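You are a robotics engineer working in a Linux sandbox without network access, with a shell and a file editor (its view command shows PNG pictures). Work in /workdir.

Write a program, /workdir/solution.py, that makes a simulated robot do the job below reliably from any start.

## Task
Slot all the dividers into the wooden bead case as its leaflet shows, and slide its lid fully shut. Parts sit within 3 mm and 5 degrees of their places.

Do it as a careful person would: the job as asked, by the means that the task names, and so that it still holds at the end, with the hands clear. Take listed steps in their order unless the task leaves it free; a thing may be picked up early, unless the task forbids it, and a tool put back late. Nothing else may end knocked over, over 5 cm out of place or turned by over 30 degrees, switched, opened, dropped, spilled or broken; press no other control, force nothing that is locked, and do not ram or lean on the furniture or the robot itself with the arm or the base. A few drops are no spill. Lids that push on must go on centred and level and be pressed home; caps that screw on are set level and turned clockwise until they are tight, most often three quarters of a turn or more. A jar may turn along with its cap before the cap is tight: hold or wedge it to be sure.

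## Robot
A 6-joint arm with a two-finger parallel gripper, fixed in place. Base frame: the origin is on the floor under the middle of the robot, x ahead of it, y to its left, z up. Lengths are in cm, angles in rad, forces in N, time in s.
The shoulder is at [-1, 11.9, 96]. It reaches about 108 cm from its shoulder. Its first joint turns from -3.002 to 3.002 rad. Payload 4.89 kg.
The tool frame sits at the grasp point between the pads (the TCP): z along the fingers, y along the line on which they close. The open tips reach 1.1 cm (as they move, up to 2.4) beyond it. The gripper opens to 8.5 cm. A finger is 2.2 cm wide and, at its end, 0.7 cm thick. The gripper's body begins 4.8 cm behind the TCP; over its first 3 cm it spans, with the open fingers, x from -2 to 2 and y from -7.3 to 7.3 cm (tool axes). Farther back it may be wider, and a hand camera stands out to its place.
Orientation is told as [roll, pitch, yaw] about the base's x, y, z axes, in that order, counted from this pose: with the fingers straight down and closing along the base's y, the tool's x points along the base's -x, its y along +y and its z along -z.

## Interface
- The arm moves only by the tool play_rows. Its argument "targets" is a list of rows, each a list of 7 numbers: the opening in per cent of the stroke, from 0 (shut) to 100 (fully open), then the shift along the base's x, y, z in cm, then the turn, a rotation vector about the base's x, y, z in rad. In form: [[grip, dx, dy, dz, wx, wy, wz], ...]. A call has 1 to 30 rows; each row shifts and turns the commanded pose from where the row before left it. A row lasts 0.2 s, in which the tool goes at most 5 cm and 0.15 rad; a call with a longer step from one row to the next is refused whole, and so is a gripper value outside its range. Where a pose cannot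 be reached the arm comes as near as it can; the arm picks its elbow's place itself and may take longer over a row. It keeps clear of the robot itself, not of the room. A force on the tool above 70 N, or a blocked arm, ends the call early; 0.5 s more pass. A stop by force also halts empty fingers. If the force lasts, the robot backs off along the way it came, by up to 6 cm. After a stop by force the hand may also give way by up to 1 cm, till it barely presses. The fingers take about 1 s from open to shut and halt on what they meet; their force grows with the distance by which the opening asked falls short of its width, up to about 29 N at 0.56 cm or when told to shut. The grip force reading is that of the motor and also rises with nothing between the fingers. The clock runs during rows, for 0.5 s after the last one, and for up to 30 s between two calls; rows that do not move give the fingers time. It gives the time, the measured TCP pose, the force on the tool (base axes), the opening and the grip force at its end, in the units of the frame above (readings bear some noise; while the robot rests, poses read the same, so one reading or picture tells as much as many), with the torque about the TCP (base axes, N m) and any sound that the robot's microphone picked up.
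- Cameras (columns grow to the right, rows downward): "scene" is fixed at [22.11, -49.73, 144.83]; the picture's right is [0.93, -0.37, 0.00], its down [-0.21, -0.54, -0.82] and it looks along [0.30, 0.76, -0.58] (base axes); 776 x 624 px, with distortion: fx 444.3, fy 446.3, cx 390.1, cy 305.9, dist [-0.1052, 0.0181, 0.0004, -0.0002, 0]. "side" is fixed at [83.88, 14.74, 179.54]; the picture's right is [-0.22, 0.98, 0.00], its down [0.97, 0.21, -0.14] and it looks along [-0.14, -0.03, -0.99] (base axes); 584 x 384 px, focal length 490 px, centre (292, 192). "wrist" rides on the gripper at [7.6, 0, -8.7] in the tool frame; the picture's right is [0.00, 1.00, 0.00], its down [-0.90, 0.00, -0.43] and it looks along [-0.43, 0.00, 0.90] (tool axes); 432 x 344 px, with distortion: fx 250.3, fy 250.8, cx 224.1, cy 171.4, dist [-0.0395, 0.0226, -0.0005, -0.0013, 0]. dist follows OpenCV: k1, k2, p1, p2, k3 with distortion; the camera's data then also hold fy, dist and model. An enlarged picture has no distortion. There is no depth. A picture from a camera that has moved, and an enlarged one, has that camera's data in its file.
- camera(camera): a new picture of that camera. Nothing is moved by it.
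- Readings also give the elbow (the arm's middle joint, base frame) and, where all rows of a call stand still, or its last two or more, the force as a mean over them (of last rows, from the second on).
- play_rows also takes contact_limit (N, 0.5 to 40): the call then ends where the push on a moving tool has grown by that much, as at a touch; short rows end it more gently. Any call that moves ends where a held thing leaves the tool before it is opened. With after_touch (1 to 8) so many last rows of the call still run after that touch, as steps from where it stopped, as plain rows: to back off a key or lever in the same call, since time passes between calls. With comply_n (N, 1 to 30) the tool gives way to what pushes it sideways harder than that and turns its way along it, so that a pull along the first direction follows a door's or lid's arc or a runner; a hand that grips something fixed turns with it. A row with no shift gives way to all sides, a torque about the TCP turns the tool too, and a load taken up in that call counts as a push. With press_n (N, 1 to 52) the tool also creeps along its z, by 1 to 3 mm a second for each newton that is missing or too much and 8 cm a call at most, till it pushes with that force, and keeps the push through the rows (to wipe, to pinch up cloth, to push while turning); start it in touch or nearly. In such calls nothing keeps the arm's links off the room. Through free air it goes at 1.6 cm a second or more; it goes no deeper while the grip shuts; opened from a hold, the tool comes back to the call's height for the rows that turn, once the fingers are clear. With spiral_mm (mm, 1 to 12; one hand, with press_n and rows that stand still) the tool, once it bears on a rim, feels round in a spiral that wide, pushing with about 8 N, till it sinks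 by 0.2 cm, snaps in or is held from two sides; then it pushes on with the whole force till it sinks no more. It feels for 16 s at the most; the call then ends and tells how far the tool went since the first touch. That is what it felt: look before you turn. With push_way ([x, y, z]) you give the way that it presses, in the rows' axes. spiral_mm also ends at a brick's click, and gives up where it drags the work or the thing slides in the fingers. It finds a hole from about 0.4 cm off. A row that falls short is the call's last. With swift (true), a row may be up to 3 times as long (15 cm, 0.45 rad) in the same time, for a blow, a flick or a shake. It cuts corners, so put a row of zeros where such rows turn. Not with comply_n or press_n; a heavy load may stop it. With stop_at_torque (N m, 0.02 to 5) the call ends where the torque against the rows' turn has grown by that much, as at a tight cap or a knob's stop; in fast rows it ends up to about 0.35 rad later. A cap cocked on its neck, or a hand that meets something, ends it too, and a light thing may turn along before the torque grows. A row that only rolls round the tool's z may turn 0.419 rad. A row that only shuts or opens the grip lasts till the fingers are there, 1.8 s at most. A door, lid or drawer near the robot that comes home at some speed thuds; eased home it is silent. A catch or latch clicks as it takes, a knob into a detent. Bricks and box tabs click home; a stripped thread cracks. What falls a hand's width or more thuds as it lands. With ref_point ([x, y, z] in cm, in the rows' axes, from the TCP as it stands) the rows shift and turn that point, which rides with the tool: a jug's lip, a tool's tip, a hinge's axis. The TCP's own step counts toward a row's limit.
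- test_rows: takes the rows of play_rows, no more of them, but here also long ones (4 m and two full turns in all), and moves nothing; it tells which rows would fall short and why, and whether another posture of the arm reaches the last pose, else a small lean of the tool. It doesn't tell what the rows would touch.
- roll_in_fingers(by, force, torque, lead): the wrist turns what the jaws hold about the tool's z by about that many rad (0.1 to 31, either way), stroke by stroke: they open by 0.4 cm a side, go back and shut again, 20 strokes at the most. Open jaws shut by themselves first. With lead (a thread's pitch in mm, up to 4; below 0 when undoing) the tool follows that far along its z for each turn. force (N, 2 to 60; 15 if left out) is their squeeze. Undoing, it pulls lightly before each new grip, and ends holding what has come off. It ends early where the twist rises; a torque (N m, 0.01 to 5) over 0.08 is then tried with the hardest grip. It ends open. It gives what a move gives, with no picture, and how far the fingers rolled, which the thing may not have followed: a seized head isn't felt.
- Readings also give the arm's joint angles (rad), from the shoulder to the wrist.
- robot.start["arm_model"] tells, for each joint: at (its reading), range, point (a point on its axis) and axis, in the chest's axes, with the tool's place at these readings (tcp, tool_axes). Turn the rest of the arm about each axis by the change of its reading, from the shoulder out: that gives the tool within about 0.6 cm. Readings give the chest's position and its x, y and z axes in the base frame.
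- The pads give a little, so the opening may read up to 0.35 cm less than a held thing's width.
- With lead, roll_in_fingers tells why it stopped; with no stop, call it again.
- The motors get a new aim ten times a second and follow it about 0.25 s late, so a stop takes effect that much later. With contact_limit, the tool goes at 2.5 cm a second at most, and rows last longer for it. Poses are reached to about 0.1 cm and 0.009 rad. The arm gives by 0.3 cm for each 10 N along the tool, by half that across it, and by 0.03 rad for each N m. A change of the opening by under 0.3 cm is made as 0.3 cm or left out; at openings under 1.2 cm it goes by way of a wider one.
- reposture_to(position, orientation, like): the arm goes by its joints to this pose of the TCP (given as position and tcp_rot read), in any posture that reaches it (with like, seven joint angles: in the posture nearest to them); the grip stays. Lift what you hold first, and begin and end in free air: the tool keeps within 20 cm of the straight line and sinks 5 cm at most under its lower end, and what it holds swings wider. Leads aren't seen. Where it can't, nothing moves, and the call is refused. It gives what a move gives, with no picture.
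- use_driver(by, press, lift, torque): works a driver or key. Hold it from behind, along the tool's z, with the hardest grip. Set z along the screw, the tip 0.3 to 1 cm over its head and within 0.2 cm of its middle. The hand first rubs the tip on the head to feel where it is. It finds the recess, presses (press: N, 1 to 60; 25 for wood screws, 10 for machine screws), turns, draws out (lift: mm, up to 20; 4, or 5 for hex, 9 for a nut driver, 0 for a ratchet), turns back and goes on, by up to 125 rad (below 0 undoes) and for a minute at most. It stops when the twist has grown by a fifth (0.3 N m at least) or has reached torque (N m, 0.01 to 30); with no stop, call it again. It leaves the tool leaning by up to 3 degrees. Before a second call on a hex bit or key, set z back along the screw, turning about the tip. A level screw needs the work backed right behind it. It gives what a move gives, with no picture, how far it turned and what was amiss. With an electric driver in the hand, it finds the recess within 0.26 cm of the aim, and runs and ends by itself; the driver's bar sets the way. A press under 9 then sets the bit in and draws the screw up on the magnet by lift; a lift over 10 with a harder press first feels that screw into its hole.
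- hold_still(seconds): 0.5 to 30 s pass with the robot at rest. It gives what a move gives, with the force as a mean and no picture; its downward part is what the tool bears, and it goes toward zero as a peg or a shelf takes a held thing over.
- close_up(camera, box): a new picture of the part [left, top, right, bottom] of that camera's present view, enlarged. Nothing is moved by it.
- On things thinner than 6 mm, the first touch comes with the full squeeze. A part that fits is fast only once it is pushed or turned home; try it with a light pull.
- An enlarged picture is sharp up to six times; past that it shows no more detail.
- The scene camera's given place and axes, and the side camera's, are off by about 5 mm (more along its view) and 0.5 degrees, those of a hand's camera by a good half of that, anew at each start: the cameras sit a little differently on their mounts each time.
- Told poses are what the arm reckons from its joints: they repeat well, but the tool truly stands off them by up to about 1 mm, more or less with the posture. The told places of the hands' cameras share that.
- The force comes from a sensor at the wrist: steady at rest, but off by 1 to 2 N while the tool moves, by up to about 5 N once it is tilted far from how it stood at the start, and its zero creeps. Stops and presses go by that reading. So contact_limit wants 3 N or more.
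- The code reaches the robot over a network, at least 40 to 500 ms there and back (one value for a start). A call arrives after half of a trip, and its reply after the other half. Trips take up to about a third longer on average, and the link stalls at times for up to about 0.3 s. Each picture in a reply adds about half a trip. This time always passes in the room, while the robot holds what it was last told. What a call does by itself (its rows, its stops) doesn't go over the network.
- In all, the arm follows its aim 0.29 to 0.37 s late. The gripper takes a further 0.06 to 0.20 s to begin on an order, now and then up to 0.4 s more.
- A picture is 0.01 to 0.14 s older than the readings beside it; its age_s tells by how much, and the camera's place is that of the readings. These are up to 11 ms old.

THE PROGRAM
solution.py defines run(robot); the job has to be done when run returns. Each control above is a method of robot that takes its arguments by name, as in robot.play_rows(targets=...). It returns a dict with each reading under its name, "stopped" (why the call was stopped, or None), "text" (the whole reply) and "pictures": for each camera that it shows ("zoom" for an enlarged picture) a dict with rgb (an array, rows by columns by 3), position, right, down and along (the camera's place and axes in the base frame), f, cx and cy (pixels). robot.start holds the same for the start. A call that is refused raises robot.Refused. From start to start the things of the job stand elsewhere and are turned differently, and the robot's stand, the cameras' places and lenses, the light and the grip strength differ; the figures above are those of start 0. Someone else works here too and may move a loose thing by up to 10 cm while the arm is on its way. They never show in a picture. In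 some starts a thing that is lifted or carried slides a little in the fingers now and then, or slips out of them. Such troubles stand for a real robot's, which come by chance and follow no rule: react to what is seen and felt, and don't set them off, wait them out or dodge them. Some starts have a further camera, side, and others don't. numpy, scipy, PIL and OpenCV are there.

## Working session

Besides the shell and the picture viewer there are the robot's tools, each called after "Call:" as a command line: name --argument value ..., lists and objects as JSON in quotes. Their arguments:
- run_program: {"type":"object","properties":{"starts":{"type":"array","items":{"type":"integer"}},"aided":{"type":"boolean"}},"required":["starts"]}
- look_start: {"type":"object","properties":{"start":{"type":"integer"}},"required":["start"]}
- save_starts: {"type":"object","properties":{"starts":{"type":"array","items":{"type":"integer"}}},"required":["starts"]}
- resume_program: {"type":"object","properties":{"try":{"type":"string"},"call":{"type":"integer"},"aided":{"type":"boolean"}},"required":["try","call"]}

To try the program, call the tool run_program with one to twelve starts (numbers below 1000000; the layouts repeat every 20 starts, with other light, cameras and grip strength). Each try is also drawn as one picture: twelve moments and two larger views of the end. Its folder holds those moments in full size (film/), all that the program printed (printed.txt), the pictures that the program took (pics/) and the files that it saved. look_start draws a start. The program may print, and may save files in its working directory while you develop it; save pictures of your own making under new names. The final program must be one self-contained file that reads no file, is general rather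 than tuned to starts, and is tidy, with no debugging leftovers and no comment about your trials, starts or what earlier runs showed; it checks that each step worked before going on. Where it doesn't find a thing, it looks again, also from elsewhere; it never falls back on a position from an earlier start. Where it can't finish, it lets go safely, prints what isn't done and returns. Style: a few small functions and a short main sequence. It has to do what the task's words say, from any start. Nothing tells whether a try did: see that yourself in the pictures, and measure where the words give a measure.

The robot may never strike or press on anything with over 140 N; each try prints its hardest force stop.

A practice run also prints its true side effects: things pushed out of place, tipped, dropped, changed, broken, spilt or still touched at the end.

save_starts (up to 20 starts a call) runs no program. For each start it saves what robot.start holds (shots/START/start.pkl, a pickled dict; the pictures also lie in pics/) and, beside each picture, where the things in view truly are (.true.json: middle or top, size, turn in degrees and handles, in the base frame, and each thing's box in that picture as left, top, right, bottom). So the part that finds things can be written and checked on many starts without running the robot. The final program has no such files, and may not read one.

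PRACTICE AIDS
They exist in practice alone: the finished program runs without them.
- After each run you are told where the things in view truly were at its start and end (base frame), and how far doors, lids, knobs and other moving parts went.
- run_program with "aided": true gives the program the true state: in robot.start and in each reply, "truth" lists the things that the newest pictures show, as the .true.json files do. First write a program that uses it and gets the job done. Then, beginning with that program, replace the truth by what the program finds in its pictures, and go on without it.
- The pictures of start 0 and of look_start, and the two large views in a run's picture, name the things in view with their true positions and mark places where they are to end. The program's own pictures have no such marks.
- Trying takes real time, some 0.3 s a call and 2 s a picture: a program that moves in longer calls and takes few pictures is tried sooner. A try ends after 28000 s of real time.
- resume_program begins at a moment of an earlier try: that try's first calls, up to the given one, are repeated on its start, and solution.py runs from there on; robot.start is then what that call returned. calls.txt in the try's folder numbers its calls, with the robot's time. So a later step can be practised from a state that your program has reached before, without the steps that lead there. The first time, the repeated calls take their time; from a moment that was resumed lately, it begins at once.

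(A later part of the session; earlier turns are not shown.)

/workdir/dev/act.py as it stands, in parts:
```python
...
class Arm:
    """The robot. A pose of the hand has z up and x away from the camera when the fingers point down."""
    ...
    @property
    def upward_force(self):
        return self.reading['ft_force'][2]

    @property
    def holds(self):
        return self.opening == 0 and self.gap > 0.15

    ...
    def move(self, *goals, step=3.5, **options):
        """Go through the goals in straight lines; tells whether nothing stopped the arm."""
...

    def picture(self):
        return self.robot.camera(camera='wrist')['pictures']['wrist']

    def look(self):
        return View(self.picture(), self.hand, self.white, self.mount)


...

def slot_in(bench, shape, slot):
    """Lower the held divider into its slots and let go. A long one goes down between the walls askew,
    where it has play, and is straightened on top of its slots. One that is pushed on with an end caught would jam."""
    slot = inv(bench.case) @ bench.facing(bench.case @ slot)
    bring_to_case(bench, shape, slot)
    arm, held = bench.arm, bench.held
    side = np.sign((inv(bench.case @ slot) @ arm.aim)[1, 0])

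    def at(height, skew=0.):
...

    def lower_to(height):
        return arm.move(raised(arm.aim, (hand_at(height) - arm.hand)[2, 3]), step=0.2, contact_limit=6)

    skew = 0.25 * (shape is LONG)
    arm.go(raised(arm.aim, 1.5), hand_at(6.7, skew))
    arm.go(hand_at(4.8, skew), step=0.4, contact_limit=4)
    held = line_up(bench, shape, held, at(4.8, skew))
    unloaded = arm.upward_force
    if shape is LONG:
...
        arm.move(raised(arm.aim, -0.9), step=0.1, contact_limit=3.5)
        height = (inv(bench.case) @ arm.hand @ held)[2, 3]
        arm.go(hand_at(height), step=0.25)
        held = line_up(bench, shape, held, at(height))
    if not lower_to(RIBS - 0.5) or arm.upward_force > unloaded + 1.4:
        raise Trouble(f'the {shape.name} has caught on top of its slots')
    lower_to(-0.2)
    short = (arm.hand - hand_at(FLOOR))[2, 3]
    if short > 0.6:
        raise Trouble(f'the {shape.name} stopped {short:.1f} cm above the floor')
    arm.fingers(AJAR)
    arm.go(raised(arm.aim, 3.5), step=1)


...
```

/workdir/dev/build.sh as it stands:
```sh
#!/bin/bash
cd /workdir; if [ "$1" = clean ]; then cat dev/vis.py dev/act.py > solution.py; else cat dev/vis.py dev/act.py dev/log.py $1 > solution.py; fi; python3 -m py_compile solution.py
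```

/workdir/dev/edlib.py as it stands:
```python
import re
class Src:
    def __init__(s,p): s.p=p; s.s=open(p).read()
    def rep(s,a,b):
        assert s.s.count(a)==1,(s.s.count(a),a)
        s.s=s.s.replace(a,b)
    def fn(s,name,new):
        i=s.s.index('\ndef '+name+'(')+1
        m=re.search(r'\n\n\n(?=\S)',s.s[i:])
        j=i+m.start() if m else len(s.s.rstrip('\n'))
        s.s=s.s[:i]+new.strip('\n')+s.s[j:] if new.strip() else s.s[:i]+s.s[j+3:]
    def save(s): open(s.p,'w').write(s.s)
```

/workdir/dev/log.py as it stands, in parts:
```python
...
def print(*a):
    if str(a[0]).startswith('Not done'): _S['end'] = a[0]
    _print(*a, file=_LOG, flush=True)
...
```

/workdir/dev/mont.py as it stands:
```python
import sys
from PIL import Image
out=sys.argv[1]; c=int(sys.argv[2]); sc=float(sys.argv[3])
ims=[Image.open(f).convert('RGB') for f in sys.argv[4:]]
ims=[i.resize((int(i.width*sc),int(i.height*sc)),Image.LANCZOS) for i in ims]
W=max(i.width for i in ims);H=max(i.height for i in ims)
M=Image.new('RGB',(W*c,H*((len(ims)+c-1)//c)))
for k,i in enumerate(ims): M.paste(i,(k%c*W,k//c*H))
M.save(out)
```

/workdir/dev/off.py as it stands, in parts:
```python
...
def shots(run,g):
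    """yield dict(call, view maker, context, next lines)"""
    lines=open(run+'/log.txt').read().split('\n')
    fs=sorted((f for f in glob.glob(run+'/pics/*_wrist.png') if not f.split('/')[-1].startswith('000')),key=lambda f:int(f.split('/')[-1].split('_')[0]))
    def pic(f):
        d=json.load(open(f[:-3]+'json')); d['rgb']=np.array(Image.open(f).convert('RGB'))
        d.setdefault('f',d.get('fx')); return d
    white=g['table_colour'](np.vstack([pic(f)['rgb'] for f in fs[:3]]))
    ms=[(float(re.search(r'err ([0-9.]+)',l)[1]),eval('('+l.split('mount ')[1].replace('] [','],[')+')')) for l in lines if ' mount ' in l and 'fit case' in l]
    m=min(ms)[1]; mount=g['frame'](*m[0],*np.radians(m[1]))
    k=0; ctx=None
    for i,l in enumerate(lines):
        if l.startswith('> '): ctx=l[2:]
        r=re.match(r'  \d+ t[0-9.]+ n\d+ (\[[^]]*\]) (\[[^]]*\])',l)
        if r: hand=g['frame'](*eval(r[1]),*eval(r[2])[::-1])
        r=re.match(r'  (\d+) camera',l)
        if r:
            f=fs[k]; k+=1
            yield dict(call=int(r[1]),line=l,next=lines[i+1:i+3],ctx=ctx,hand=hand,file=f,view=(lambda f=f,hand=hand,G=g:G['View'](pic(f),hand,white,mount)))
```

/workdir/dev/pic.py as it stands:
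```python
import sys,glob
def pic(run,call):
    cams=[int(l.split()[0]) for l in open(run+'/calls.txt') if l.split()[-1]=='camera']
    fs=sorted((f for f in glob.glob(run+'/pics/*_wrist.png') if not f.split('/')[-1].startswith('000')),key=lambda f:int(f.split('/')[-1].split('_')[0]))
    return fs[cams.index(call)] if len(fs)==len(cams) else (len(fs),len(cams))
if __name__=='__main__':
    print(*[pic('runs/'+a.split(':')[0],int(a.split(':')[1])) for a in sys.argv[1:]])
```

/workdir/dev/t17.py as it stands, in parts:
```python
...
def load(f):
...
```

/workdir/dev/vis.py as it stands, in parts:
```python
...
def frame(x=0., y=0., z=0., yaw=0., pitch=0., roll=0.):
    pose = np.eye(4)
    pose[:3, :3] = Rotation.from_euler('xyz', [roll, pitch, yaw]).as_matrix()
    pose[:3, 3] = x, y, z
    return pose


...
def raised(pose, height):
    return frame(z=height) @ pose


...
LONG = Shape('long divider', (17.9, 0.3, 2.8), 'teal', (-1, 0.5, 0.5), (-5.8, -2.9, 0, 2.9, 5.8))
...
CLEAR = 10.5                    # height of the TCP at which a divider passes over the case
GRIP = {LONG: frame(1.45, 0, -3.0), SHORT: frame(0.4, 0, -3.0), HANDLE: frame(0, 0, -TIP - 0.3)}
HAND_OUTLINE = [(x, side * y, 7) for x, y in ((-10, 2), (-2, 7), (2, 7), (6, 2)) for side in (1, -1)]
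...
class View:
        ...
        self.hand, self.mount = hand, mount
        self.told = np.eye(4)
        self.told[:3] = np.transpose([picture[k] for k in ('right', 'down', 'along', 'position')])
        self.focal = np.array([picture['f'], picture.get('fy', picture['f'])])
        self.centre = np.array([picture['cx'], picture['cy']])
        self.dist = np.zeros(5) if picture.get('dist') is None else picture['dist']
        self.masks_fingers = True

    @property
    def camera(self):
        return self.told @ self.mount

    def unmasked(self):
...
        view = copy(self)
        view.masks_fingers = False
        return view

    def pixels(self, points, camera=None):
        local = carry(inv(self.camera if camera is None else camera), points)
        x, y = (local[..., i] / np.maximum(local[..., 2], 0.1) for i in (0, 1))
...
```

Call:
run_program --starts '[314,316]' --aided true

```text
start 314: the program ran to its end; ended at 566 s after 363 calls; force stops 0; side effects: none; picture: runs/047_start314/film.png
truly, at the start (base frame, cm): wooden bead case middle [61.6, 11.1, 76.1], turned 0.0 degrees; long divider middle [58.0, 30.8, 76.0], turned -95.0 degrees; long divider middle [66.9, 30.0, 76.0], turned -95.0 degrees; short divider middle [52.0, 31.3, 76.0], turned -95.0 degrees; short divider middle [55.0, 31.1, 76.0], turned -95.0 degrees; short divider middle [61.0, 30.5, 76.0], turned -95.0 degrees; short divider middle [64.0, 30.3, 76.0], turned -95.0 degrees; short divider middle [69.9, 29.8, 76.0], turned -95.0 degrees; sliding lid middle [64.5, -11.7, 74.9], turned -34.0 degrees; pink melon bead middle [60.1, -41.0, 75.8], turned -90.0 degrees
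truly, at the end (base frame, cm): wooden bead case middle [61.3, 10.4, 76.1], turned 18.0 degrees; long divider middle [60.7, 12.2, 75.8], turned -162.0 degrees; long divider middle [61.9, 8.6, 75.8], turned -162.0 degrees; short divider middle [55.8, 8.6, 75.8], turned 108.0 degrees; short divider middle [55.1, 31.1, 76.0], turned -95.0 degrees; short divider middle [61.0, 30.5, 76.0], turned -95.0 degrees; short divider middle [64.0, 30.3, 76.0], turned -95.0 degrees; short divider middle [70.0, 29.7, 76.0], turned -95.0 degrees; sliding lid middle [64.5, -11.7, 74.9], turned -34.0 degrees; divider rack middle [61.0, 30.5, 74.8], turned -95.0 degrees; case leaflet middle [84.8, 10.9, 88.9], turned -93.0 degrees; sample stand middle [77.1, -30.5, 82.3], turned -70.0 degrees
FINISHED
17 troubles

start 316: the program ran to its end; ended at 562 s after 356 calls; force stops 0; side effects: none; picture: runs/047_start316/film.png
truly, at the start (base frame, cm): wooden bead case middle [66.7, 8.6, 76.1], turned -3.0 degrees; long divider middle [59.6, 28.9, 76.0], turned -101.0 degrees; long divider middle [68.5, 27.1, 76.0], turned -101.0 degrees; short divider middle [53.7, 30.1, 76.0], turned -101.0 degrees; short divider middle [56.7, 29.5, 76.0], turned -101.0 degrees; short divider middle [62.6, 28.3, 76.0], turned -101.0 degrees; short divider middle [65.5, 27.7, 76.0], turned -101.0 degrees; short divider middle [71.4, 26.5, 76.0], turned -101.0 degrees; sliding lid middle [60.0, -15.3, 74.9], turned 111.0 degrees; pink melon bead middle [60.1, -41.0, 75.8], turned -90.0 degrees; sample stand middle [77.1, -30.5, 82.3], turned -70.0 degrees
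truly, at the end (base frame, cm): wooden bead case middle [58.5, 5.4, 76.1], turned -3.0 degrees; long divider middle [58.6, 7.3, 75.8], turned 177.0 degrees; long divider middle [58.4, 3.5, 75.8], turned 177.0 degrees; short divider middle [52.7, 5.7, 75.8], turned -94.0 degrees; short divider middle [56.7, 29.5, 76.0], turned -101.0 degrees; short divider middle [62.5, 28.3, 76.0], turned -101.0 degrees; short divider middle [65.5, 27.7, 76.0], turned -101.0 degrees; short divider middle [71.4, 26.5, 76.0], turned -101.0 degrees; sliding lid middle [60.0, -15.3, 74.9], turned 111.0 degrees; divider rack middle [62.5, 28.3, 74.8], turned -101.0 degrees; case leaflet middle [88.3, 9.2, 88.9], turned -88.0 degrees; sample stand middle [77.1, -30.5, 82.3], turned -70.0 degrees
FINISHED
12 troubles
```

```bash
cd /workdir && cat > dev/catch.py <<'E'
import sys,re
for run in sys.argv[1:]:
    print('==',run); L=open(run+'/log.txt').read().split('\n'); mv=[]
    def short(l):
        m=re.match(r'  (\d+) t\S+ (n\d+) \[.*?, .*?, (.*?)\] \[.*?\] F \[.*?, .*?, (.*?)\] T (\[.*?\]) gap \S+ (.{0,7})',l+' '*8)
        return f'{m[1]} {m[2]} z{m[3]} F{m[4]} T{m[5]}{"*" if m[6].startswith("stop") else ""}'
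    for i,l in enumerate(L):
        if l.startswith('INJ'):
            j=i+1; seq=[]
            while j<len(L) and not L[j].startswith(('!','> press')):
                if re.match(r'  \d+ t',L[j]): seq.append(L[j])
                j+=1
            if L[j].startswith('> press'): seq=seq[:-2]
            print(l,' | '.join(map(short,seq[-3:])),'=>',L[j].replace('! TROUBLE in slot_in','')[:40])
E
python3 dev/catch.py runs/047_start314 runs/047_start316; grep -E "< true_up" runs/047_start314/log.txt | head -5
```

```text
== runs/047_start314
INJ (0.0, 0.14) 54 n1 z80.15 F-0.1 T[-0.06, -0.1, -0.01] | 55 n1 z80.15 F0.1 T[0.01, -0.07, -0.02] | 56 n3 z79.61 F-0.1 T[-0.07, -0.07, -0.03] =>  stage two skipped
INJ (0.14, 0.0) 74 n1 z80.12 F-0.3 T[-0.11, -0.1, 0.0] | 75 n3 z79.62 F0.4 T[-0.12, 0.05, 0.01] =>  stage two skipped
INJ (-0.15, 0.15) 94 n1 z80.11 F-0.4 T[-0.05, 0.0, -0.02] | 95 n1 z80.13 F-0.5 T[-0.13, -0.04, -0.01] | 96 n3 z79.6 F-0.2 T[-0.13, -0.13, -0.07] =>  stage two skipped
INJ (0.1, 0) 117 n1 z80.07 F-0.5 T[-0.03, -0.02, -0.02] | 118 n1 z80.08 F-0.4 T[-0.03, -0.01, -0.01] | 119 n3 z79.58 F-0.4 T[-0.06, -0.05, 0.0] =>  stage two skipped
INJ (0, -0.1) 172 n1 z80.09 F-0.3 T[-0.08, -0.08, -0.01] | 173 n1 z80.09 F-0.1 T[-0.1, -0.11, -0.01] | 174 n2 z79.72 F-0.5 T[-0.11, -0.0, 0.01] =>  stage two skipped
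INJ None 192 n1 z79.92 F-0.2 T[-0.04, 0.0, -0.01] | 193 n3 z79.54 F-0.3 T[-0.04, 0.08, -0.0] | 194 n15 z77.14 F0.3 T[-0.04, -0.03, -0.0]* => > press_home long divider
INJ (0.2, 0.2) 227 n1 z80.07 F0.0 T[-0.12, 0.0, 0.0] | 228 n1 z80.06 F0.2 T[-0.16, 0.05, 0.0] | 229 n3 z80.06 F0.4 T[-0.17, 0.02, 0.0]* =>  the long divider has caught on top of i
INJ (0, -0.2) 246 n1 z79.97 F-0.2 T[-0.27, 0.04, 0.0] | 247 n3 z79.51 F-0.2 T[-0.21, -0.05, 0.04] =>  stage two skipped
INJ (-0.2, 0) 264 n2 z80.34 F1.0 T[-0.17, 0.12, -0.15] | 265 n1 z80.32 F0.1 T[-0.12, 0.07, -0.04] | 266 n5 z79.9 F-0.7 T[-0.06, 0.05, -0.05]* =>  the long divider has caught on top of i
INJ None 283 n1 z80.15 F-0.6 T[-0.14, -0.01, 0.0] | 284 n3 z79.66 F-0.8 T[-0.03, 0.09, -0.01] | 285 n15 z77.34 F0.6 T[-0.15, 0.01, -0.01]* => > press_home long divider
INJ (0.16, 0) 313 n1 z81.67 F-0.2 T[0.1, -0.09, -0.0] | 314 n11 z79.59 F0.0 T[-0.14, -0.1, 0.01] =>  stage two skipped
INJ (0, 0.16) 326 n1 z81.51 F-0.3 T[0.02, -0.08, -0.02] | 327 n11 z79.52 F0.6 T[0.0, -0.18, -0.13] =>  stage two skipped
INJ (0.2, 0.2) 340 n1 z81.49 F0.0 T[-0.02, -0.19, -0.02] | 341 n1 z81.48 F0.2 T[0.01, -0.17, -0.01] | 342 n11 z80.08 F1.1 T[-0.0, -0.1, 0.0]* =>  the short divider has caught on top of 
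INJ None 355 n1 z81.67 F-0.2 T[0.0, -0.18, 0.01] | 356 n11 z79.57 F-0.2 T[-0.06, -0.21, 0.01] | 357 n15 z77.27 F0.6 T[0.11, -0.16, 0.0]* => > press_home short divider
== runs/047_start316
INJ (0.0, 0.14) 75 n1 z80.13 F-0.8 T[0.06, 0.07, 0.02] | 76 n3 z79.67 F1.5 T[0.06, -0.1, -0.01] =>  the long divider has caught on top of i
INJ (0.14, 0.0) 93 n1 z80.09 F-0.4 T[0.04, 0.0, 0.01] | 94 n3 z79.55 F-0.1 T[-0.04, 0.04, -0.01] =>  stage two skipped
INJ (-0.15, 0.15) 113 n1 z80.12 F-0.4 T[-0.05, -0.0, -0.02] | 114 n3 z79.59 F0.9 T[0.06, 0.0, -0.13] =>  the long divider has caught on top of i
INJ (0.1, 0) 133 n1 z80.12 F0.0 T[-0.0, 0.05, -0.01] | 134 n3 z79.61 F-0.1 T[0.01, 0.07, 0.01] =>  stage two skipped
INJ (0, -0.1) 155 n1 z80.12 F-0.6 T[-0.02, 0.11, -0.01] | 156 n3 z79.62 F2.3 T[0.04, -0.1, -0.01] =>  the long divider has caught on top of i
INJ None 173 n1 z80.03 F0.5 T[-0.0, 0.01, 0.0] | 174 n3 z79.51 F0.3 T[-0.01, 0.12, -0.01] | 175 n15 z77.21 F0.5 T[-0.04, 0.17, -0.01]* => > press_home long divider
INJ (0.2, 0.2) 208 n1 z80.12 F0.1 T[0.0, -0.0, 0.01] | 209 n3 z80.11 F0.3 T[-0.01, 0.04, 0.0]* =>  the long divider has caught on top of i
INJ (0, -0.2) 229 n1 z80.09 F0.0 T[-0.05, -0.0, 0.0] | 230 n1 z80.08 F-0.2 T[-0.03, 0.06, 0.0] | 231 n3 z79.69 F1.5 T[0.06, 0.01, -0.02] =>  the long divider has caught on top of i
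INJ (-0.2, 0) 252 n1 z80.06 F-0.4 T[0.03, 0.02, -0.01] | 253 n1 z80.08 F-1.0 T[0.05, 0.02, -0.0] | 254 n3 z79.72 F3.5 T[-0.05, 0.18, 0.01] =>  the long divider has caught on top of i
INJ None 275 n1 z80.0 F-0.6 T[0.11, 0.07, 0.01] | 276 n3 z79.53 F0.5 T[0.04, 0.08, -0.0] | 277 n15 z77.2 F1.0 T[0.05, 0.12, -0.01]* => > press_home long divider
INJ (0.16, 0) 305 n1 z81.67 F-0.2 T[-0.04, -0.04, -0.01] | 306 n1 z81.71 F-0.4 T[0.02, -0.01, -0.02] | 307 n11 z79.58 F-0.2 T[0.16, -0.01, 0.07] =>  stage two skipped
INJ (0, 0.16) 319 n1 z81.7 F-0.8 T[0.15, -0.05, -0.01] | 320 n11 z79.58 F-0.1 T[0.12, 0.02, -0.05] =>  stage two skipped
INJ (0.2, 0.2) 332 n1 z81.66 F-0.5 T[0.05, 0.07, 0.0] | 333 n11 z79.94 F-0.1 T[0.07, 0.0, -0.01]* =>  the short divider has caught on top of 
INJ None 348 n1 z81.61 F-0.6 T[0.21, -0.01, -0.0] | 349 n11 z79.52 F-0.3 T[0.11, -0.0, 0.01] | 350 n15 z77.22 F0.0 T[0.15, -0.01, -0.0]* => > press_home short divider
< true_up [1.36, -0.06, -2.94] [-0.6, 0.1, -0.0]
< true_up [1.37, -0.06, -2.92] [0.1, 0.0, -0.0]
< true_up [1.33, -0.07, -2.92] [-0.1, 0.1, -0.0]
< true_up [1.4, -0.03, -2.9] [0.1, 0.4, -0.0]
< true_up [1.37, -0.06, -2.9] [0.0, 0.3, -0.0]
```

```bash
cd /workdir && grep -rn "mean" dev/*.py dev/*.sh | grep -iE "mean.force|mean_f|hold_still" | head -5; python3 - <<'E'
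import sys; sys.path.insert(0,'dev')
from edlib import Src
a=Src('dev/act.py')
a.rep('''    @property
    def upward_force(self):
        return self.reading['ft_force'][2]

''','')
a.rep('''    def picture(self):
''','''    def upward_force(self):
        self.reading = self.robot.hold_still(seconds=0.5)
        return self.reading['ft_force'][2]

    def picture(self):
''')
a.rep("unloaded = arm.upward_force\n","unloaded = arm.upward_force()\n")
a.rep("arm.upward_force > unloaded + 1.4","arm.upward_force() > unloaded + CAUGHT")
a.rep('''    if short > 0.6:
''','''    if short > 0.6:
        work_loose(arm, unloaded)
''')
a.rep('''def slot_in(bench''','''def work_loose(arm, unloaded):
    """Draw a jammed divider up a little, and rock it there for as long as the case hangs on it."""
    arm.move(raised(arm.aim, 2), step=0.3)
    for _ in range(15):
        if not arm.holds or arm.upward_force() > unloaded - CAUGHT:
            return
        arm.move(*(arm.aim @ frame(pitch=pitch) for pitch in (0.08, -0.08, 0)), step=1)


def slot_in(bench''')
a.save()
v=Src('dev/vis.py')
v.rep("GRIP = {","CAUGHT = 1.1                    # force, in N, by which a divider that is caught on the case shows\nGRIP = {")
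v.save()
E
cat > dev/inj_jam.py <<'E'
SLOTS = SLOTS[:2]
def shut_lid(bench): pass
_lu = line_up
_errs = {LONG.name: [(0.0, -0.2), (-0.18, 0.0), (0, 0.2), (0.2, 0), None, (0, -0.2), (0, 0.22), (0, -0.16), None]}
def line_up(bench, shape, held, place):
    global CAUGHT
    if place[2, 3] < 4.2 and _errs[shape.name]:
        e = _errs[shape.name].pop(0); print('INJ', e)
        CAUGHT = 9 if e else 1.1
        if e: place = place @ frame(y=(e[0] + e[1]) / 2, yaw=(e[1] - e[0]) / shape.size[0])
    return _lu(bench, shape, held, place)
_wl = work_loose
def work_loose(arm, unloaded):
    global CAUGHT
    CAUGHT = 1.1; print('LOOSEN', unloaded); _wl(arm, unloaded); print('LOOSENED'); arm.look()
_uf = Arm.upward_force
def _uf2(self):
    r = _uf(self); print('FORCE', r, {k: v for k, v in self.reading.items() if 'force' in k}); return r
Arm.upward_force = _uf2
_persist = persist
def persist(bench, tries, step, *a): return _persist(bench, 10 if step is slot_in else tries, step, *a)
E
dev/build.sh dev/inj_jam.py
```

```text
dev/log.py:25:                extra = [l for l in r['text'].split('\n') if not l.startswith(('t:', 'position', 'tcp_rot', 'ft_', 'wrist_t', 'finger_', 'grasp_', 'joint', 'elbow', 'chest', 'mean force', 'stopped in row'))]
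```

Call:
run_program --starts '[316,314]' --aided true

```text
start 316: the program ran to its end; ended at 191 s after 100 calls; force stops 0; side effects: none; picture: runs/048_start316/film.png
truly, at the start (base frame, cm): wooden bead case middle [66.7, 8.6, 76.1], turned -3.0 degrees; long divider middle [59.6, 28.9, 76.0], turned -101.0 degrees; long divider middle [68.5, 27.1, 76.0], turned -101.0 degrees; short divider middle [53.7, 30.1, 76.0], turned -101.0 degrees; short divider middle [56.7, 29.5, 76.0], turned -101.0 degrees; short divider middle [62.6, 28.3, 76.0], turned -101.0 degrees; short divider middle [65.5, 27.7, 76.0], turned -101.0 degrees; short divider middle [71.4, 26.5, 76.0], turned -101.0 degrees; sliding lid middle [60.0, -15.3, 74.9], turned 111.0 degrees; pink melon bead middle [60.1, -41.0, 75.8], turned -90.0 degrees; sample stand middle [77.1, -30.5, 82.3], turned -70.0 degrees
truly, at the end (base frame, cm): wooden bead case middle [66.6, 8.5, 76.1], turned -3.0 degrees; long divider middle [66.7, 10.4, 75.8], turned 177.0 degrees; long divider middle [66.6, 6.6, 75.8], turned 178.0 degrees; short divider middle [53.9, 30.1, 76.0], turned -101.0 degrees; short divider middle [56.8, 29.5, 76.0], turned -101.0 degrees; short divider middle [62.7, 28.3, 76.0], turned -101.0 degrees; short divider middle [65.6, 27.7, 76.0], turned -101.0 degrees; short divider middle [71.5, 26.5, 76.0], turned -101.0 degrees; sliding lid middle [60.0, -15.3, 74.9], turned 111.0 degrees; case leaflet middle [88.3, 9.2, 88.9], turned -88.0 degrees; divider rack middle [62.7, 28.3, 74.8], turned -101.0 degrees; sample stand middle [77.1, -30.5, 82.3], turned -70.0 degrees
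FINISHED
0 troubles

start 314: the program ran to its end; ended at 197 s after 110 calls; force stops 0; side effects: none; picture: runs/048_start314/film.png
truly, at the start (base frame, cm): wooden bead case middle [61.6, 11.1, 76.1], turned 0.0 degrees; long divider middle [58.0, 30.8, 76.0], turned -95.0 degrees; long divider middle [66.9, 30.0, 76.0], turned -95.0 degrees; short divider middle [52.0, 31.3, 76.0], turned -95.0 degrees; short divider middle [55.0, 31.1, 76.0], turned -95.0 degrees; short divider middle [61.0, 30.5, 76.0], turned -95.0 degrees; short divider middle [64.0, 30.3, 76.0], turned -95.0 degrees; short divider middle [69.9, 29.8, 76.0], turned -95.0 degrees; sliding lid middle [64.5, -11.7, 74.9], turned -34.0 degrees; pink melon bead middle [60.1, -41.0, 75.8], turned -90.0 degrees
truly, at the end (base frame, cm): wooden bead case middle [61.6, 11.0, 76.1], turned 0.0 degrees; long divider middle [61.6, 12.9, 75.8], turned 180.0 degrees; long divider middle [61.6, 9.1, 75.8], turned -180.0 degrees; short divider middle [52.1, 31.3, 76.0], turned -95.0 degrees; short divider middle [55.1, 31.1, 76.0], turned -95.0 degrees; short divider middle [61.1, 30.5, 76.0], turned -95.0 degrees; short divider middle [64.1, 30.2, 76.0], turned -95.0 degrees; short divider middle [70.1, 29.7, 76.0], turned -95.0 degrees; sliding lid middle [64.5, -11.7, 74.9], turned -34.0 degrees; case leaflet middle [84.8, 10.9, 88.9], turned -93.0 degrees; divider rack middle [61.1, 30.5, 74.8], turned -95.0 degrees; sample stand middle [77.1, -30.5, 82.3], turned -70.0 degrees
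FINISHED
0 troubles
```

```bash
cd /workdir && grep -hE "INJ|FORCE" runs/048_start31*/log.txt | cut -c1-200; python3 dev/catch.py runs/048_start314 runs/048_start316
```

```text
FORCE 0.5 {'ft_force': [1.0, 1.0, 0.5], 'mean force': [0.85, 0.93, 0.34], 'grasp_force': 15.7}
INJ (0.0, -0.2)
FORCE -0.1 {'ft_force': [-0.7, 0.5, -0.1], 'mean force': [-0.44, 0.52, -0.05], 'grasp_force': 15.2}
FORCE -0.2 {'ft_force': [0.1, 0.2, -0.2], 'mean force': [-0.01, 0.32, -0.06], 'grasp_force': 15.1}
INJ (-0.18, 0.0)
FORCE 0.7 {'ft_force': [0.0, -0.7, 0.7], 'mean force': [-0.04, -0.44, 0.51], 'grasp_force': 15.6}
FORCE -0.2 {'ft_force': [0.4, 0.3, -0.2], 'mean force': [0.25, 0.36, -0.37], 'grasp_force': 19.6}
INJ (0.0, -0.2)
FORCE 0.1 {'ft_force': [0.3, 0.0, 0.1], 'mean force': [0.39, 0.01, 0.17], 'grasp_force': 19.5}
FORCE 0.2 {'ft_force': [0.5, 0.2, 0.2], 'mean force': [0.29, -0.26, 0.17], 'grasp_force': 19.2}
INJ (-0.18, 0.0)
FORCE -0.6 {'ft_force': [0.2, -0.3, -0.6], 'mean force': [0.09, -0.55, -0.41], 'grasp_force': 19.8}
== runs/048_start314
INJ (0.0, -0.2) 64 n3 z79.52 F-0.1 T[-0.02, -0.03, 0.04] | 65 n0 z79.53 F-0.1 T[-0.03, -0.09, 0.03] | 66 n15 z77.17 F0.5 T[-0.04, -0.0, 0.02]* => > press_home long divider
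INJ (-0.18, 0.0) 102 n3 z79.58 F0.5 T[0.02, 0.03, -0.06] | 103 n0 z79.58 F0.7 T[0.01, 0.0, -0.07] | 104 n15 z77.23 F0.8 T[0.04, -0.06, -0.0]* => > press_home long divider
== runs/048_start316
INJ (0.0, -0.2) 56 n3 z79.62 F0.4 T[0.08, 0.09, 0.06] | 57 n0 z79.62 F0.1 T[0.05, 0.09, 0.05] | 58 n15 z77.22 F-0.1 T[0.01, 0.02, 0.01]* => > press_home long divider
INJ (-0.18, 0.0) 92 n3 z79.54 F-0.6 T[0.1, 0.04, -0.02] | 93 n0 z79.55 F-0.6 T[0.06, 0.05, -0.02] | 94 n15 z77.27 F0.6 T[-0.07, 0.1, -0.02]* => > press_home long divider
```

```bash
cd /workdir && python3 - <<'E'
import sys; sys.path.insert(0,'dev')
from edlib import Src
a=Src('dev/act.py')
a.rep("return self.reading['ft_force'][2]","return self.reading['mean force'][2]")
a.save()
i=Src('dev/inj_jam.py')
i.rep("[(0.0, -0.2), (-0.18, 0.0), (0, 0.2), (0.2, 0), None, (0, -0.2), (0, 0.22), (0, -0.16), None]","[(0.0, -0.4), (-0.4, 0.0), (0, 0.35), (0.35, 0), None, (0, -0.3), (0, 0.4), (-0.3, 0), None]")
i.save()
E
dev/build.sh dev/inj_jam.py
```

```text
(no output)
```

Call:
run_program --starts '[316,314]' --aided true

```text
start 316: the program ran to its end; ended at 543 s after 360 calls; force stops 0; side effects: none; picture: runs/049_start316/film.png
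truly, at the start (base frame, cm): wooden bead case middle [66.7, 8.6, 76.1], turned -3.0 degrees; long divider middle [59.6, 28.9, 76.0], turned -101.0 degrees; long divider middle [68.5, 27.1, 76.0], turned -101.0 degrees; short divider middle [53.7, 30.1, 76.0], turned -101.0 degrees; short divider middle [56.7, 29.5, 76.0], turned -101.0 degrees; short divider middle [62.6, 28.3, 76.0], turned -101.0 degrees; short divider middle [65.5, 27.7, 76.0], turned -101.0 degrees; short divider middle [71.4, 26.5, 76.0], turned -101.0 degrees; sliding lid middle [60.0, -15.3, 74.9], turned 111.0 degrees; pink melon bead middle [60.1, -41.0, 75.8], turned -90.0 degrees; sample stand middle [77.1, -30.5, 82.3], turned -70.0 degrees
truly, at the end (base frame, cm): wooden bead case middle [56.2, 7.5, 76.1], turned 0.0 degrees; long divider middle [56.3, 9.4, 75.8], turned 180.0 degrees; long divider middle [56.2, 5.6, 75.8], turned 180.0 degrees; short divider middle [53.7, 30.1, 76.0], turned -101.0 degrees; short divider middle [56.7, 29.5, 76.0], turned -101.0 degrees; short divider middle [62.6, 28.3, 76.0], turned -101.0 degrees; short divider middle [65.5, 27.7, 76.0], turned -101.0 degrees; short divider middle [71.4, 26.5, 76.0], turned -101.0 degrees; sliding lid middle [60.0, -15.3, 74.9], turned 111.0 degrees; divider rack middle [62.6, 28.3, 74.8], turned -101.0 degrees; case leaflet middle [88.3, 9.2, 88.9], turned -88.0 degrees; sample stand middle [77.1, -30.5, 82.3], turned -70.0 degrees
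FINISHED
8 troubles

start 314: the program ran to its end; ended at 469 s after 322 calls; force stops 0; side effects: none; picture: runs/049_start314/film.png
truly, at the start (base frame, cm): wooden bead case middle [61.6, 11.1, 76.1], turned 0.0 degrees; long divider middle [58.0, 30.8, 76.0], turned -95.0 degrees; long divider middle [66.9, 30.0, 76.0], turned -95.0 degrees; short divider middle [52.0, 31.3, 76.0], turned -95.0 degrees; short divider middle [55.0, 31.1, 76.0], turned -95.0 degrees; short divider middle [61.0, 30.5, 76.0], turned -95.0 degrees; short divider middle [64.0, 30.3, 76.0], turned -95.0 degrees; short divider middle [69.9, 29.8, 76.0], turned -95.0 degrees; sliding lid middle [64.5, -11.7, 74.9], turned -34.0 degrees; pink melon bead middle [60.1, -41.0, 75.8], turned -90.0 degrees
truly, at the end (base frame, cm): wooden bead case middle [59.9, 11.2, 76.1], turned -8.0 degrees; long divider middle [60.2, 13.1, 75.8], turned 172.0 degrees; long divider middle [59.6, 9.3, 75.8], turned 172.0 degrees; short divider middle [52.0, 31.3, 76.0], turned -95.0 degrees; short divider middle [55.0, 31.1, 76.0], turned -95.0 degrees; short divider middle [61.0, 30.5, 76.0], turned -95.0 degrees; short divider middle [64.0, 30.3, 76.0], turned -95.0 degrees; short divider middle [69.9, 29.7, 76.0], turned -95.0 degrees; sliding lid middle [64.5, -11.7, 74.9], turned -34.0 degrees; divider rack middle [61.0, 30.5, 74.8], turned -95.0 degrees; case leaflet middle [84.8, 10.9, 88.9], turned -93.0 degrees; sample stand middle [77.1, -30.5, 82.3], turned -70.0 degrees
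FINISHED
7 troubles
```

```bash
cd /workdir && for s in 316 314; do echo == $s; awk '/^INJ/{print} /^FORCE/{printf "F%s ", $2} /^LOOSEN/{printf "%s ", $0; f=/LOOSENED/} f&&/camera/{print; f=0} /TROUBLE|^< press/{print} /thud/{print "THUD"}' runs/049_start$s/log.txt | cut -c1-230; done
```

```text
== 316
! TROUBLE in calibrate the views of the case disagree
F0.17 INJ (0.0, -0.4)
F1.47 LOOSEN 0.17 F-2.12 F0.07 LOOSENED   84 camera  CASE [56.9, 7.7] -1.0 0 HELD long divider [1.25, 0.01, -1.33] yaw 177.0 tilt 6
! TROUBLE in slot_in the long divider stopped 1.6 cm above the floor
F-0.22 INJ (-0.4, 0.0)
F2.53 LOOSEN -0.22 F-2.98 F-0.47 LOOSENED   113 camera  CASE [57.1, 7.6] -2.0 0 HELD long divider [1.29, -0.01, -1.49] yaw -179.0 tilt 5
! TROUBLE in slot_in the long divider stopped 2.0 cm above the floor
F-0.07 INJ (0, 0.35)
F2.16 LOOSEN -0.07 F-2.69 F-2.0 F-1.69 F-1.89 F-1.97 F-1.98 F-2.76 F-2.08 F-2.55 F-2.74 F-2.29 F-2.84 F-2.18 F-0.08 LOOSENED   167 camera  CASE [56.7, 7.7] 0.0 0 HELD long divider [1.23, -0.04, -1.07] yaw 180.0 tilt 6
! TROUBLE in slot_in the long divider stopped 1.6 cm above the floor
F-0.27 INJ (0.35, 0)
F3.14 LOOSEN -0.27 F-1.1 LOOSENED   192 camera  CASE [56.8, 7.7] 0.0 0 HELD long divider [1.32, 0.05, -1.25] yaw 179.0 tilt 4
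! TROUBLE in slot_in the long divider stopped 2.3 cm above the floor
F0.57 INJ None
F-0.09 < press_home 0.0
F0.1 INJ (0, -0.3)
F1.33 LOOSEN 0.1 F-2.64 F-2.68 F-2.59 F-2.41 F-2.55 F-2.93 F-1.89 F-2.33 F-2.59 F-1.03 F-0.79 LOOSENED   274 camera  CASE [56.3, 7.6] -1.0 0 HELD long divider [1.4, 0.04, -1.16] yaw 179.0 tilt 6
! TROUBLE in slot_in the long divider stopped 1.6 cm above the floor
F-0.54 INJ (0, 0.4)
F1.12 LOOSEN -0.54 F-2.63 F-0.84 LOOSENED   301 camera  CASE [55.8, 7.5] -2.0 0 HELD long divider [1.33, 0.02, -1.03] yaw 180.0 tilt 6
! TROUBLE in slot_in the long divider stopped 1.6 cm above the floor
F-0.12 INJ (-0.3, 0)
F1.97 LOOSEN -0.12 F-2.9 F-2.6 F-0.62 LOOSENED   333 camera  CASE [56.2, 7.5] 0.0 0 HELD long divider [1.48, -0.01, -1.16] yaw 179.0 tilt 5
! TROUBLE in slot_in the long divider stopped 2.1 cm above the floor
F-0.27 INJ None
F-0.03 < press_home -0.01
== 314
F-0.02 INJ (0.0, -0.4)
F1.28 LOOSEN -0.02 F-2.73 F-1.61 F-0.74 LOOSENED   65 camera  CASE [61.1, 11.1] 1.0 0 HELD long divider [1.21, 0.11, -1.42] yaw 179.0 tilt 6
! TROUBLE in slot_in the long divider stopped 1.7 cm above the floor
F-0.42 INJ (-0.4, 0.0)
F2.31 LOOSEN -0.42 F-2.91 F-2.12 F0.0 LOOSENED   94 camera  CASE [61.3, 11.2] 0.0 0 HELD long divider [1.31, 0.09, -1.33] yaw -178.0 tilt 5
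! TROUBLE in slot_in the long divider stopped 2.0 cm above the floor
F-0.43 INJ (0, 0.35)
F1.06 LOOSEN -0.43 F-2.58 F-2.2 F-2.15 F-2.08 F-2.21 F-2.39 F-2.23 F-0.02 LOOSENED   133 camera  CASE [61.0, 11.3] 0.0 0 HELD long divider [1.19, 0.15, -1.27] yaw -179.0 tilt 5
! TROUBLE in slot_in the long divider stopped 1.7 cm above the floor
F0.01 INJ (0.35, 0)
F2.23 LOOSEN 0.01 F-2.71 F-2.18 F-1.84 F-0.14 LOOSENED   164 camera  CASE [61.3, 11.3] -2.0 0 HELD long divider [1.36, 0.11, -1.46] yaw 179.0 tilt 5
! TROUBLE in slot_in the long divider stopped 2.0 cm above the floor
F-0.43 INJ None
F-0.23 < press_home 0.0
F0.15 INJ (0, -0.3)
F1.6 LOOSEN 0.15 F-2.12 F-2.23 F-2.35 F-1.71 F-1.84 F-0.05 LOOSENED   241 camera  CASE [60.8, 11.1] -4.0 0 HELD long divider [1.46, 0.1, -1.45] yaw 177.0 tilt 6
! TROUBLE in slot_in the long divider stopped 1.7 cm above the floor
F-0.9 INJ (0, 0.4)
F0.93 LOOSEN -0.9 F-1.82 LOOSENED   266 camera  CASE [60.9, 11.1] -4.0 3 HELD long divider [1.42, 0.13, -1.29] yaw 177.0 tilt 6
! TROUBLE in slot_in the long divider stopped 1.7 cm above the floor
F0.03 INJ (-0.3, 0)
F2.89 LOOSEN 0.03 F-0.29 LOOSENED   292 camera  CASE [59.9, 11.2] -8.0 0 HELD long divider [1.5, 0.11, -1.49] yaw 173.0 tilt 5
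! TROUBLE in slot_in the long divider stopped 2.1 cm above the floor
F-0.59 INJ None
F-0.34 < press_home -0.03
```

```bash
cd /workdir && python3 - <<'E'
import sys; sys.path.insert(0,'dev')
from edlib import Src
v=Src('dev/vis.py'); v.rep("CAUGHT = 1.1 ","CAUGHT = 1.0 "); v.save()
a=Src('dev/act.py'); a.rep("""    for _ in range(15):
        if not arm.holds""","""    for _ in range(30):
        if not arm.holds"""); a.save()
import glob,json
run='runs/044_start314'
calls=[l.split() for l in open(run+'/calls.txt')]
cams=[(int(c[0]),float(c[1])) for c in calls if c[-1]=='camera']
fs=sorted((f for f in glob.glob(run+'/pics/*_wrist.png') if not f.split('/')[-1].startswith('000')),key=lambda f:int(f.split('/')[-1].split('_')[0]))
print(len(cams),len(fs))
for (c,t),f in zip(cams,fs):
    if 1950<t<2440:
        p=json.load(open(f[:-4]+'.json'))['position']
        if p[2]>99: print(c,t,[round(x) for x in p],end='; ')
E
ls runs/044_start314/film
```

```text
727 727
1140 1954.6 [52, -32, 104]; 1142 1957.3 [60, -14, 104]; 1144 1958.8 [56, -23, 104]; 1212 2074.5 [50, -4, 108]; 1214 2081.1 [48, 1, 104]; 1216 2083.2 [68, 2, 104]; 1218 2084.7 [58, 1, 104]; 1251 2138.8 [50, -4, 108]; 1253 2145.7 [47, 1, 104]; 1255 2147.8 [67, 2, 104]; 1257 2149.3 [57, 1, 104]; 1328 2262.1 [54, -22, 108]; 1330 2267.1 [52, -32, 104]; 1332 2269.6 [59, -13, 104]; 1334 2271.1 [55, -23, 104]; 1342 2292.4 [55, -26, 108]; 1345 2297.5 [38, -20, 119]; 1347 2300.0 [38, 5, 119]; 1349 2302.4 [38, 30, 119]; 1351 2314.5 [75, 22, 104]; 1353 2316.6 [55, 24, 104]; 1355 2318.1 [65, 23, 104]; 1362 2338.8 [57, 27, 108]; 1364 2345.3 [77, 22, 103]; 1366 2347.2 [60, 26, 103]; 1368 2348.7 [70, 24, 103]; 1376 2370.7 [65, 29, 108]; 1378 2374.2 [55, -5, 105]; 1381 2379.9 [38, -20, 119]; 1383 2382.3 [38, 5, 119]; 1385 2384.8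 [38, 30, 119]; 1387 2393.3 [77, 23, 104]; 1389 2395.6 [60, 25, 104]; 1391 2397.1 [70, 24, 104]; 1398 2418.2 [63, 27, 108]; 1400 2425.5 [78, 27, 104]; 1402 2427.4 [60, 29, 104]; 1404 2428.9 [70, 28, 104]; 00_0s.png
01_102s.png
02_227s.png
03_546s.png
04_934s.png
05_1273s.png
06_1749s.png
07_2393s.png
08_3107s.png
09_3822s.png
10_4464s.png
11_5020s.png
```

```bash
cd /workdir && sed -n 1328,1345p runs/044_start314/calls.txt | tr '\n' ';'; python3 dev/mont.py /tmp/m.png 3 1.0 $(python3 dev/pic.py 044_start314:1328 044_start314:1334 044_start314:1342)
```

```text
1328 2262.1 s camera;1329 2267.0 s play_rows;1330 2267.1 s camera;1331 2269.5 s play_rows;1332 2269.6 s camera;1333 2271.0 s play_rows;1334 2271.1 s camera;1335 2275.5 s play_rows;1336 2281.7 s play_rows;1337 2283.0 s play_rows;1338 2284.8 s play_rows;1339 2288.8 s play_rows;1340 2289.7 s play_rows;1341 2292.3 s play_rows;1342 2292.4 s camera;1343 2295.4 s play_rows;1344 2297.4 s play_rows;1345 2297.5 s camera;
```

View /tmp/m.png

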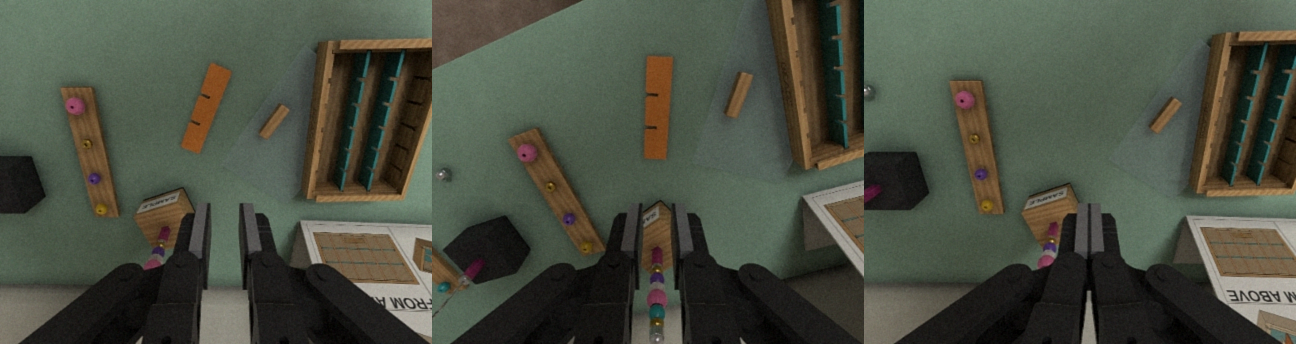

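```bash
cd /workdir && for r in runs/03[0-7]*/log.txt runs/04*/log.txt; do a=$(grep -c "^> stand_up" $r); b=$(grep -c "TROUBLE in stand_up" $r); [ $a -gt 0 ] && echo -n "${r:5:3}-${r:14:3}:$b/$a "; done; echo; grep -B7 -A3 "TROUBLE in stand_up" runs/046_start314/log.txt | cut -c1-170
```

```text
031-240:0/1 031-244:0/1 031-246:0/1 031-249:0/4 031-253:1/6 031-257:0/2 034-261:0/1 036-274:0/1 037-285:1/4 042-305:1/2 043-285:0/1 043-288:0/2 043-289:0/2 043-292:0/2 043-297:0/2 043-298:0/2 046-314:2/2 
  240 t380.7 n1 [61.75, -25.38, 76.36] [0.001, 0.003, -0.246] F [-0.5, 0.7, 2.8] gap 2.81 
  241 t382.5 n5 [61.74, -25.38, 78.2] [0.001, 0.003, -0.246] F [0.0, 1.0, -0.5] gap 2.81 
NOTCH long divider (0.5, 1) 0.53
NOTCH long divider (-0.5, -1) 0.02
> stand_up long divider
    search [(12.53, [62.5, -34.5], 12), (12.36, [55.0, -44.5], 108), (12.33, [58.0, -47.5], 156)]
  242 t386.7 n30 [62.13, -30.42, 98.2] [-0.004, -0.002, -1.272] F [0.0, 0.7, -0.5] gap 0.0 stopped in row 15: the held thing left the tool; t heard: thud
! TROUBLE in stand_up stopped in row 15: the held thing left the tool; the commanded pose is now the measured one
  243 t387.6 n1 [62.13, -30.42, 98.21] [-0.004, -0.003, -1.27] F [0.2, 0.8, -0.4] gap 0.0 
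Trying again: stopped in row 15: the held thing left the tool; the commanded pose is now the measured one
> fill_slot long divider
--
  263 t426.4 n1 [57.64, -30.7, 76.36] [0.0, -0.004, -1.004] F [0.5, 0.8, 2.5] gap 2.81 
  264 t428.2 n5 [57.6, -30.67, 78.24] [0.0, -0.004, -1.004] F [-0.5, 0.3, -0.4] gap 2.81 
NOTCH long divider (0.5, 1) 0.54
NOTCH long divider (-0.5, -1) 0.01
> stand_up long divider
    search [(12.55, [66.0, -28.5], 120), (12.44, [55.0, -44.5], 120), (12.42, [57.5, -47.5], 156)]
  265 t431.4 n28 [61.34, -29.73, 97.75] [0.0, 0.005, -1.441] F [0.2, 0.7, -0.3] gap 0.0 stopped in row 10: the held thing left the tool; t heard: thud
! TROUBLE in stand_up stopped in row 10: the held thing left the tool; the commanded pose is now the measured one
  266 t432.4 n1 [61.33, -29.75, 97.74] [0.002, 0.005, -1.441] F [0.1, 1.1, -0.2] gap 0.0 
Not done: 2 of 2 dividers aren't in, and the lid isn't shut (stopped in row 10: the held thing left the tool; the commanded pose is now the measured one).
  267 t433.4 n1 [61.32, -29.74, 97.73] [0.0, -0.007, -1.442] F [-0.5, 0.9, -0.3] gap 0.0 
```

```bash
cd /workdir && python3 - <<'E'
import sys; sys.path.insert(0,'dev')
from edlib import Src
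v=Src('dev/vis.py'); v.rep("# force, in N, by which a divider that is caught on the case shows","# change of force, in N, that tells of a held divider caught in the case"); v.save()
E
dev/build.sh clean && awk 'length>120' solution.py | wc -l && diff dev/clean_v10.py solution.py; cp solution.py dev/clean_v11.py; cp dev/act.py dev/act_v11.py; cp dev/vis.py dev/vis_v11.py
```

```text
0
7a8
> from copy import copy
100a102
> CAUGHT = 1.0                    # change of force, in N, that tells of a held divider caught in the case
106c108,109
< PINCHED = 0.5, 0.03, 0, 0.0015, 0, 0    # and for one between the pads
---
> UPRIGHT = 0.5, 0.1, 0, 0.01, 0, 0       # for a divider whose place is nearly known
> PINCHED = 0.5, 0.03, 0, 0.0015, 0, 0    # and for the lid's handle between the pads
145a149
>         self.masks_fingers = True
150a155,160
>     def unmasked(self):
>         """The same view, for a thing that also shows between the fingers."""
>         view = copy(self)
>         view.masks_fingers = False
>         return view
> 
163c173
<         fingers = (y > 0.05) & (abs(x + 0.03) < np.maximum(0.25, 1.75 * (y - 0.15)))
---
>         fingers = self.masks_fingers & (y > 0.05) & (abs(x + 0.03) < np.maximum(0.25, 1.75 * (y - 0.15)))
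403,406d412
<     def upward_force(self):
<         return self.reading['ft_force'][2]
< 
<     @property
454a461,464
>     def upward_force(self):
>         self.reading = self.robot.hold_still(seconds=0.5)
>         return self.reading['mean force'][2]
> 
673c683,684
<     return inv(view.hand) @ fit_lengthwise(view, shape, view.hand @ held, PINCHED).pose
---
>     view, slack = (view, PINCHED) if shape is HANDLE else (view.unmasked(), UPRIGHT)
>     return inv(view.hand) @ fit_lengthwise(view, shape, view.hand @ held, slack).pose
841c852
<     found = fit_lengthwise(view, shape, found.pose, (0.5, 0.1, 0, 0.01, 0, 0))
---
>     found = fit_lengthwise(view, shape, found.pose, UPRIGHT)
1011c1022
< def check_notches(arm, shape, held):
---
> def check_notches(view, shape, held):
1013d1023
<     view = arm.look()
1015c1025
<     contrast = notch_contrast([view], near, view.hand @ in_hand(arm, view, shape, held), [shape.size[2] - 0.1])
---
>     contrast = notch_contrast([view], near, view.hand @ held, [shape.size[2] - 0.1])
1019a1030,1037
> def align_camera(arm, view, held):
>     """A held divider is in line with the pads: what it seems to be turned by is the camera's error.
>     Gives the divider's pose in the hand without that error."""
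>     turn = frame(yaw=-yaw_of(held))
>     arm.mount = inv(view.told) @ view.hand @ turn @ inv(view.hand) @ view.camera
>     return turn @ held
> 
> 
1035,1036c1053,1056
<     check_notches(arm, shape, held)
<     bench.held = held
---
>     view = arm.look()
>     held = in_hand(arm, view, shape, held)
>     check_notches(view, shape, held)
>     bench.held = align_camera(arm, view, held)
1040c1060,1061
<     """Bring the held divider to a pose in the case's frame, by what the camera shows of both."""
---
>     """Bring the held divider to a pose in the case's frame, by what the camera shows of both.
>     Between the walls, these keep it in place along its length."""
1047a1069,1070
>         if place[2, 3] < CASE.size[2]:
>             goal = goal @ frame((inv(goal) @ view.hand)[0, 3])
1054a1078,1086
> def work_loose(arm, unloaded):
>     """Draw a jammed divider up a little, and rock it there for as long as the case hangs on it."""
>     arm.move(raised(arm.aim, 2), step=0.3)
>     for _ in range(30):
>         if not arm.holds or arm.upward_force() > unloaded - CAUGHT:
>             return
>         arm.move(*(arm.aim @ frame(pitch=pitch) for pitch in (0.08, -0.08, 0)), step=1)
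> 
> 
1076c1108
<     unloaded = arm.upward_force
---
>     unloaded = arm.upward_force()
1078c1110
<         arm.go(hand_at(3.7, skew), hand_at(3.7, 0.14), step=0.25, contact_limit=4)
---
>         arm.go(hand_at(3.7, skew), hand_at(3.7, 0.09), step=0.25, contact_limit=4)
1083c1115
<     if not lower_to(RIBS - 0.5) or arm.upward_force > unloaded + 1.4:
---
>     if not lower_to(RIBS - 0.5) or arm.upward_force() > unloaded + CAUGHT:
1087a1120
>         work_loose(arm, unloaded)
```

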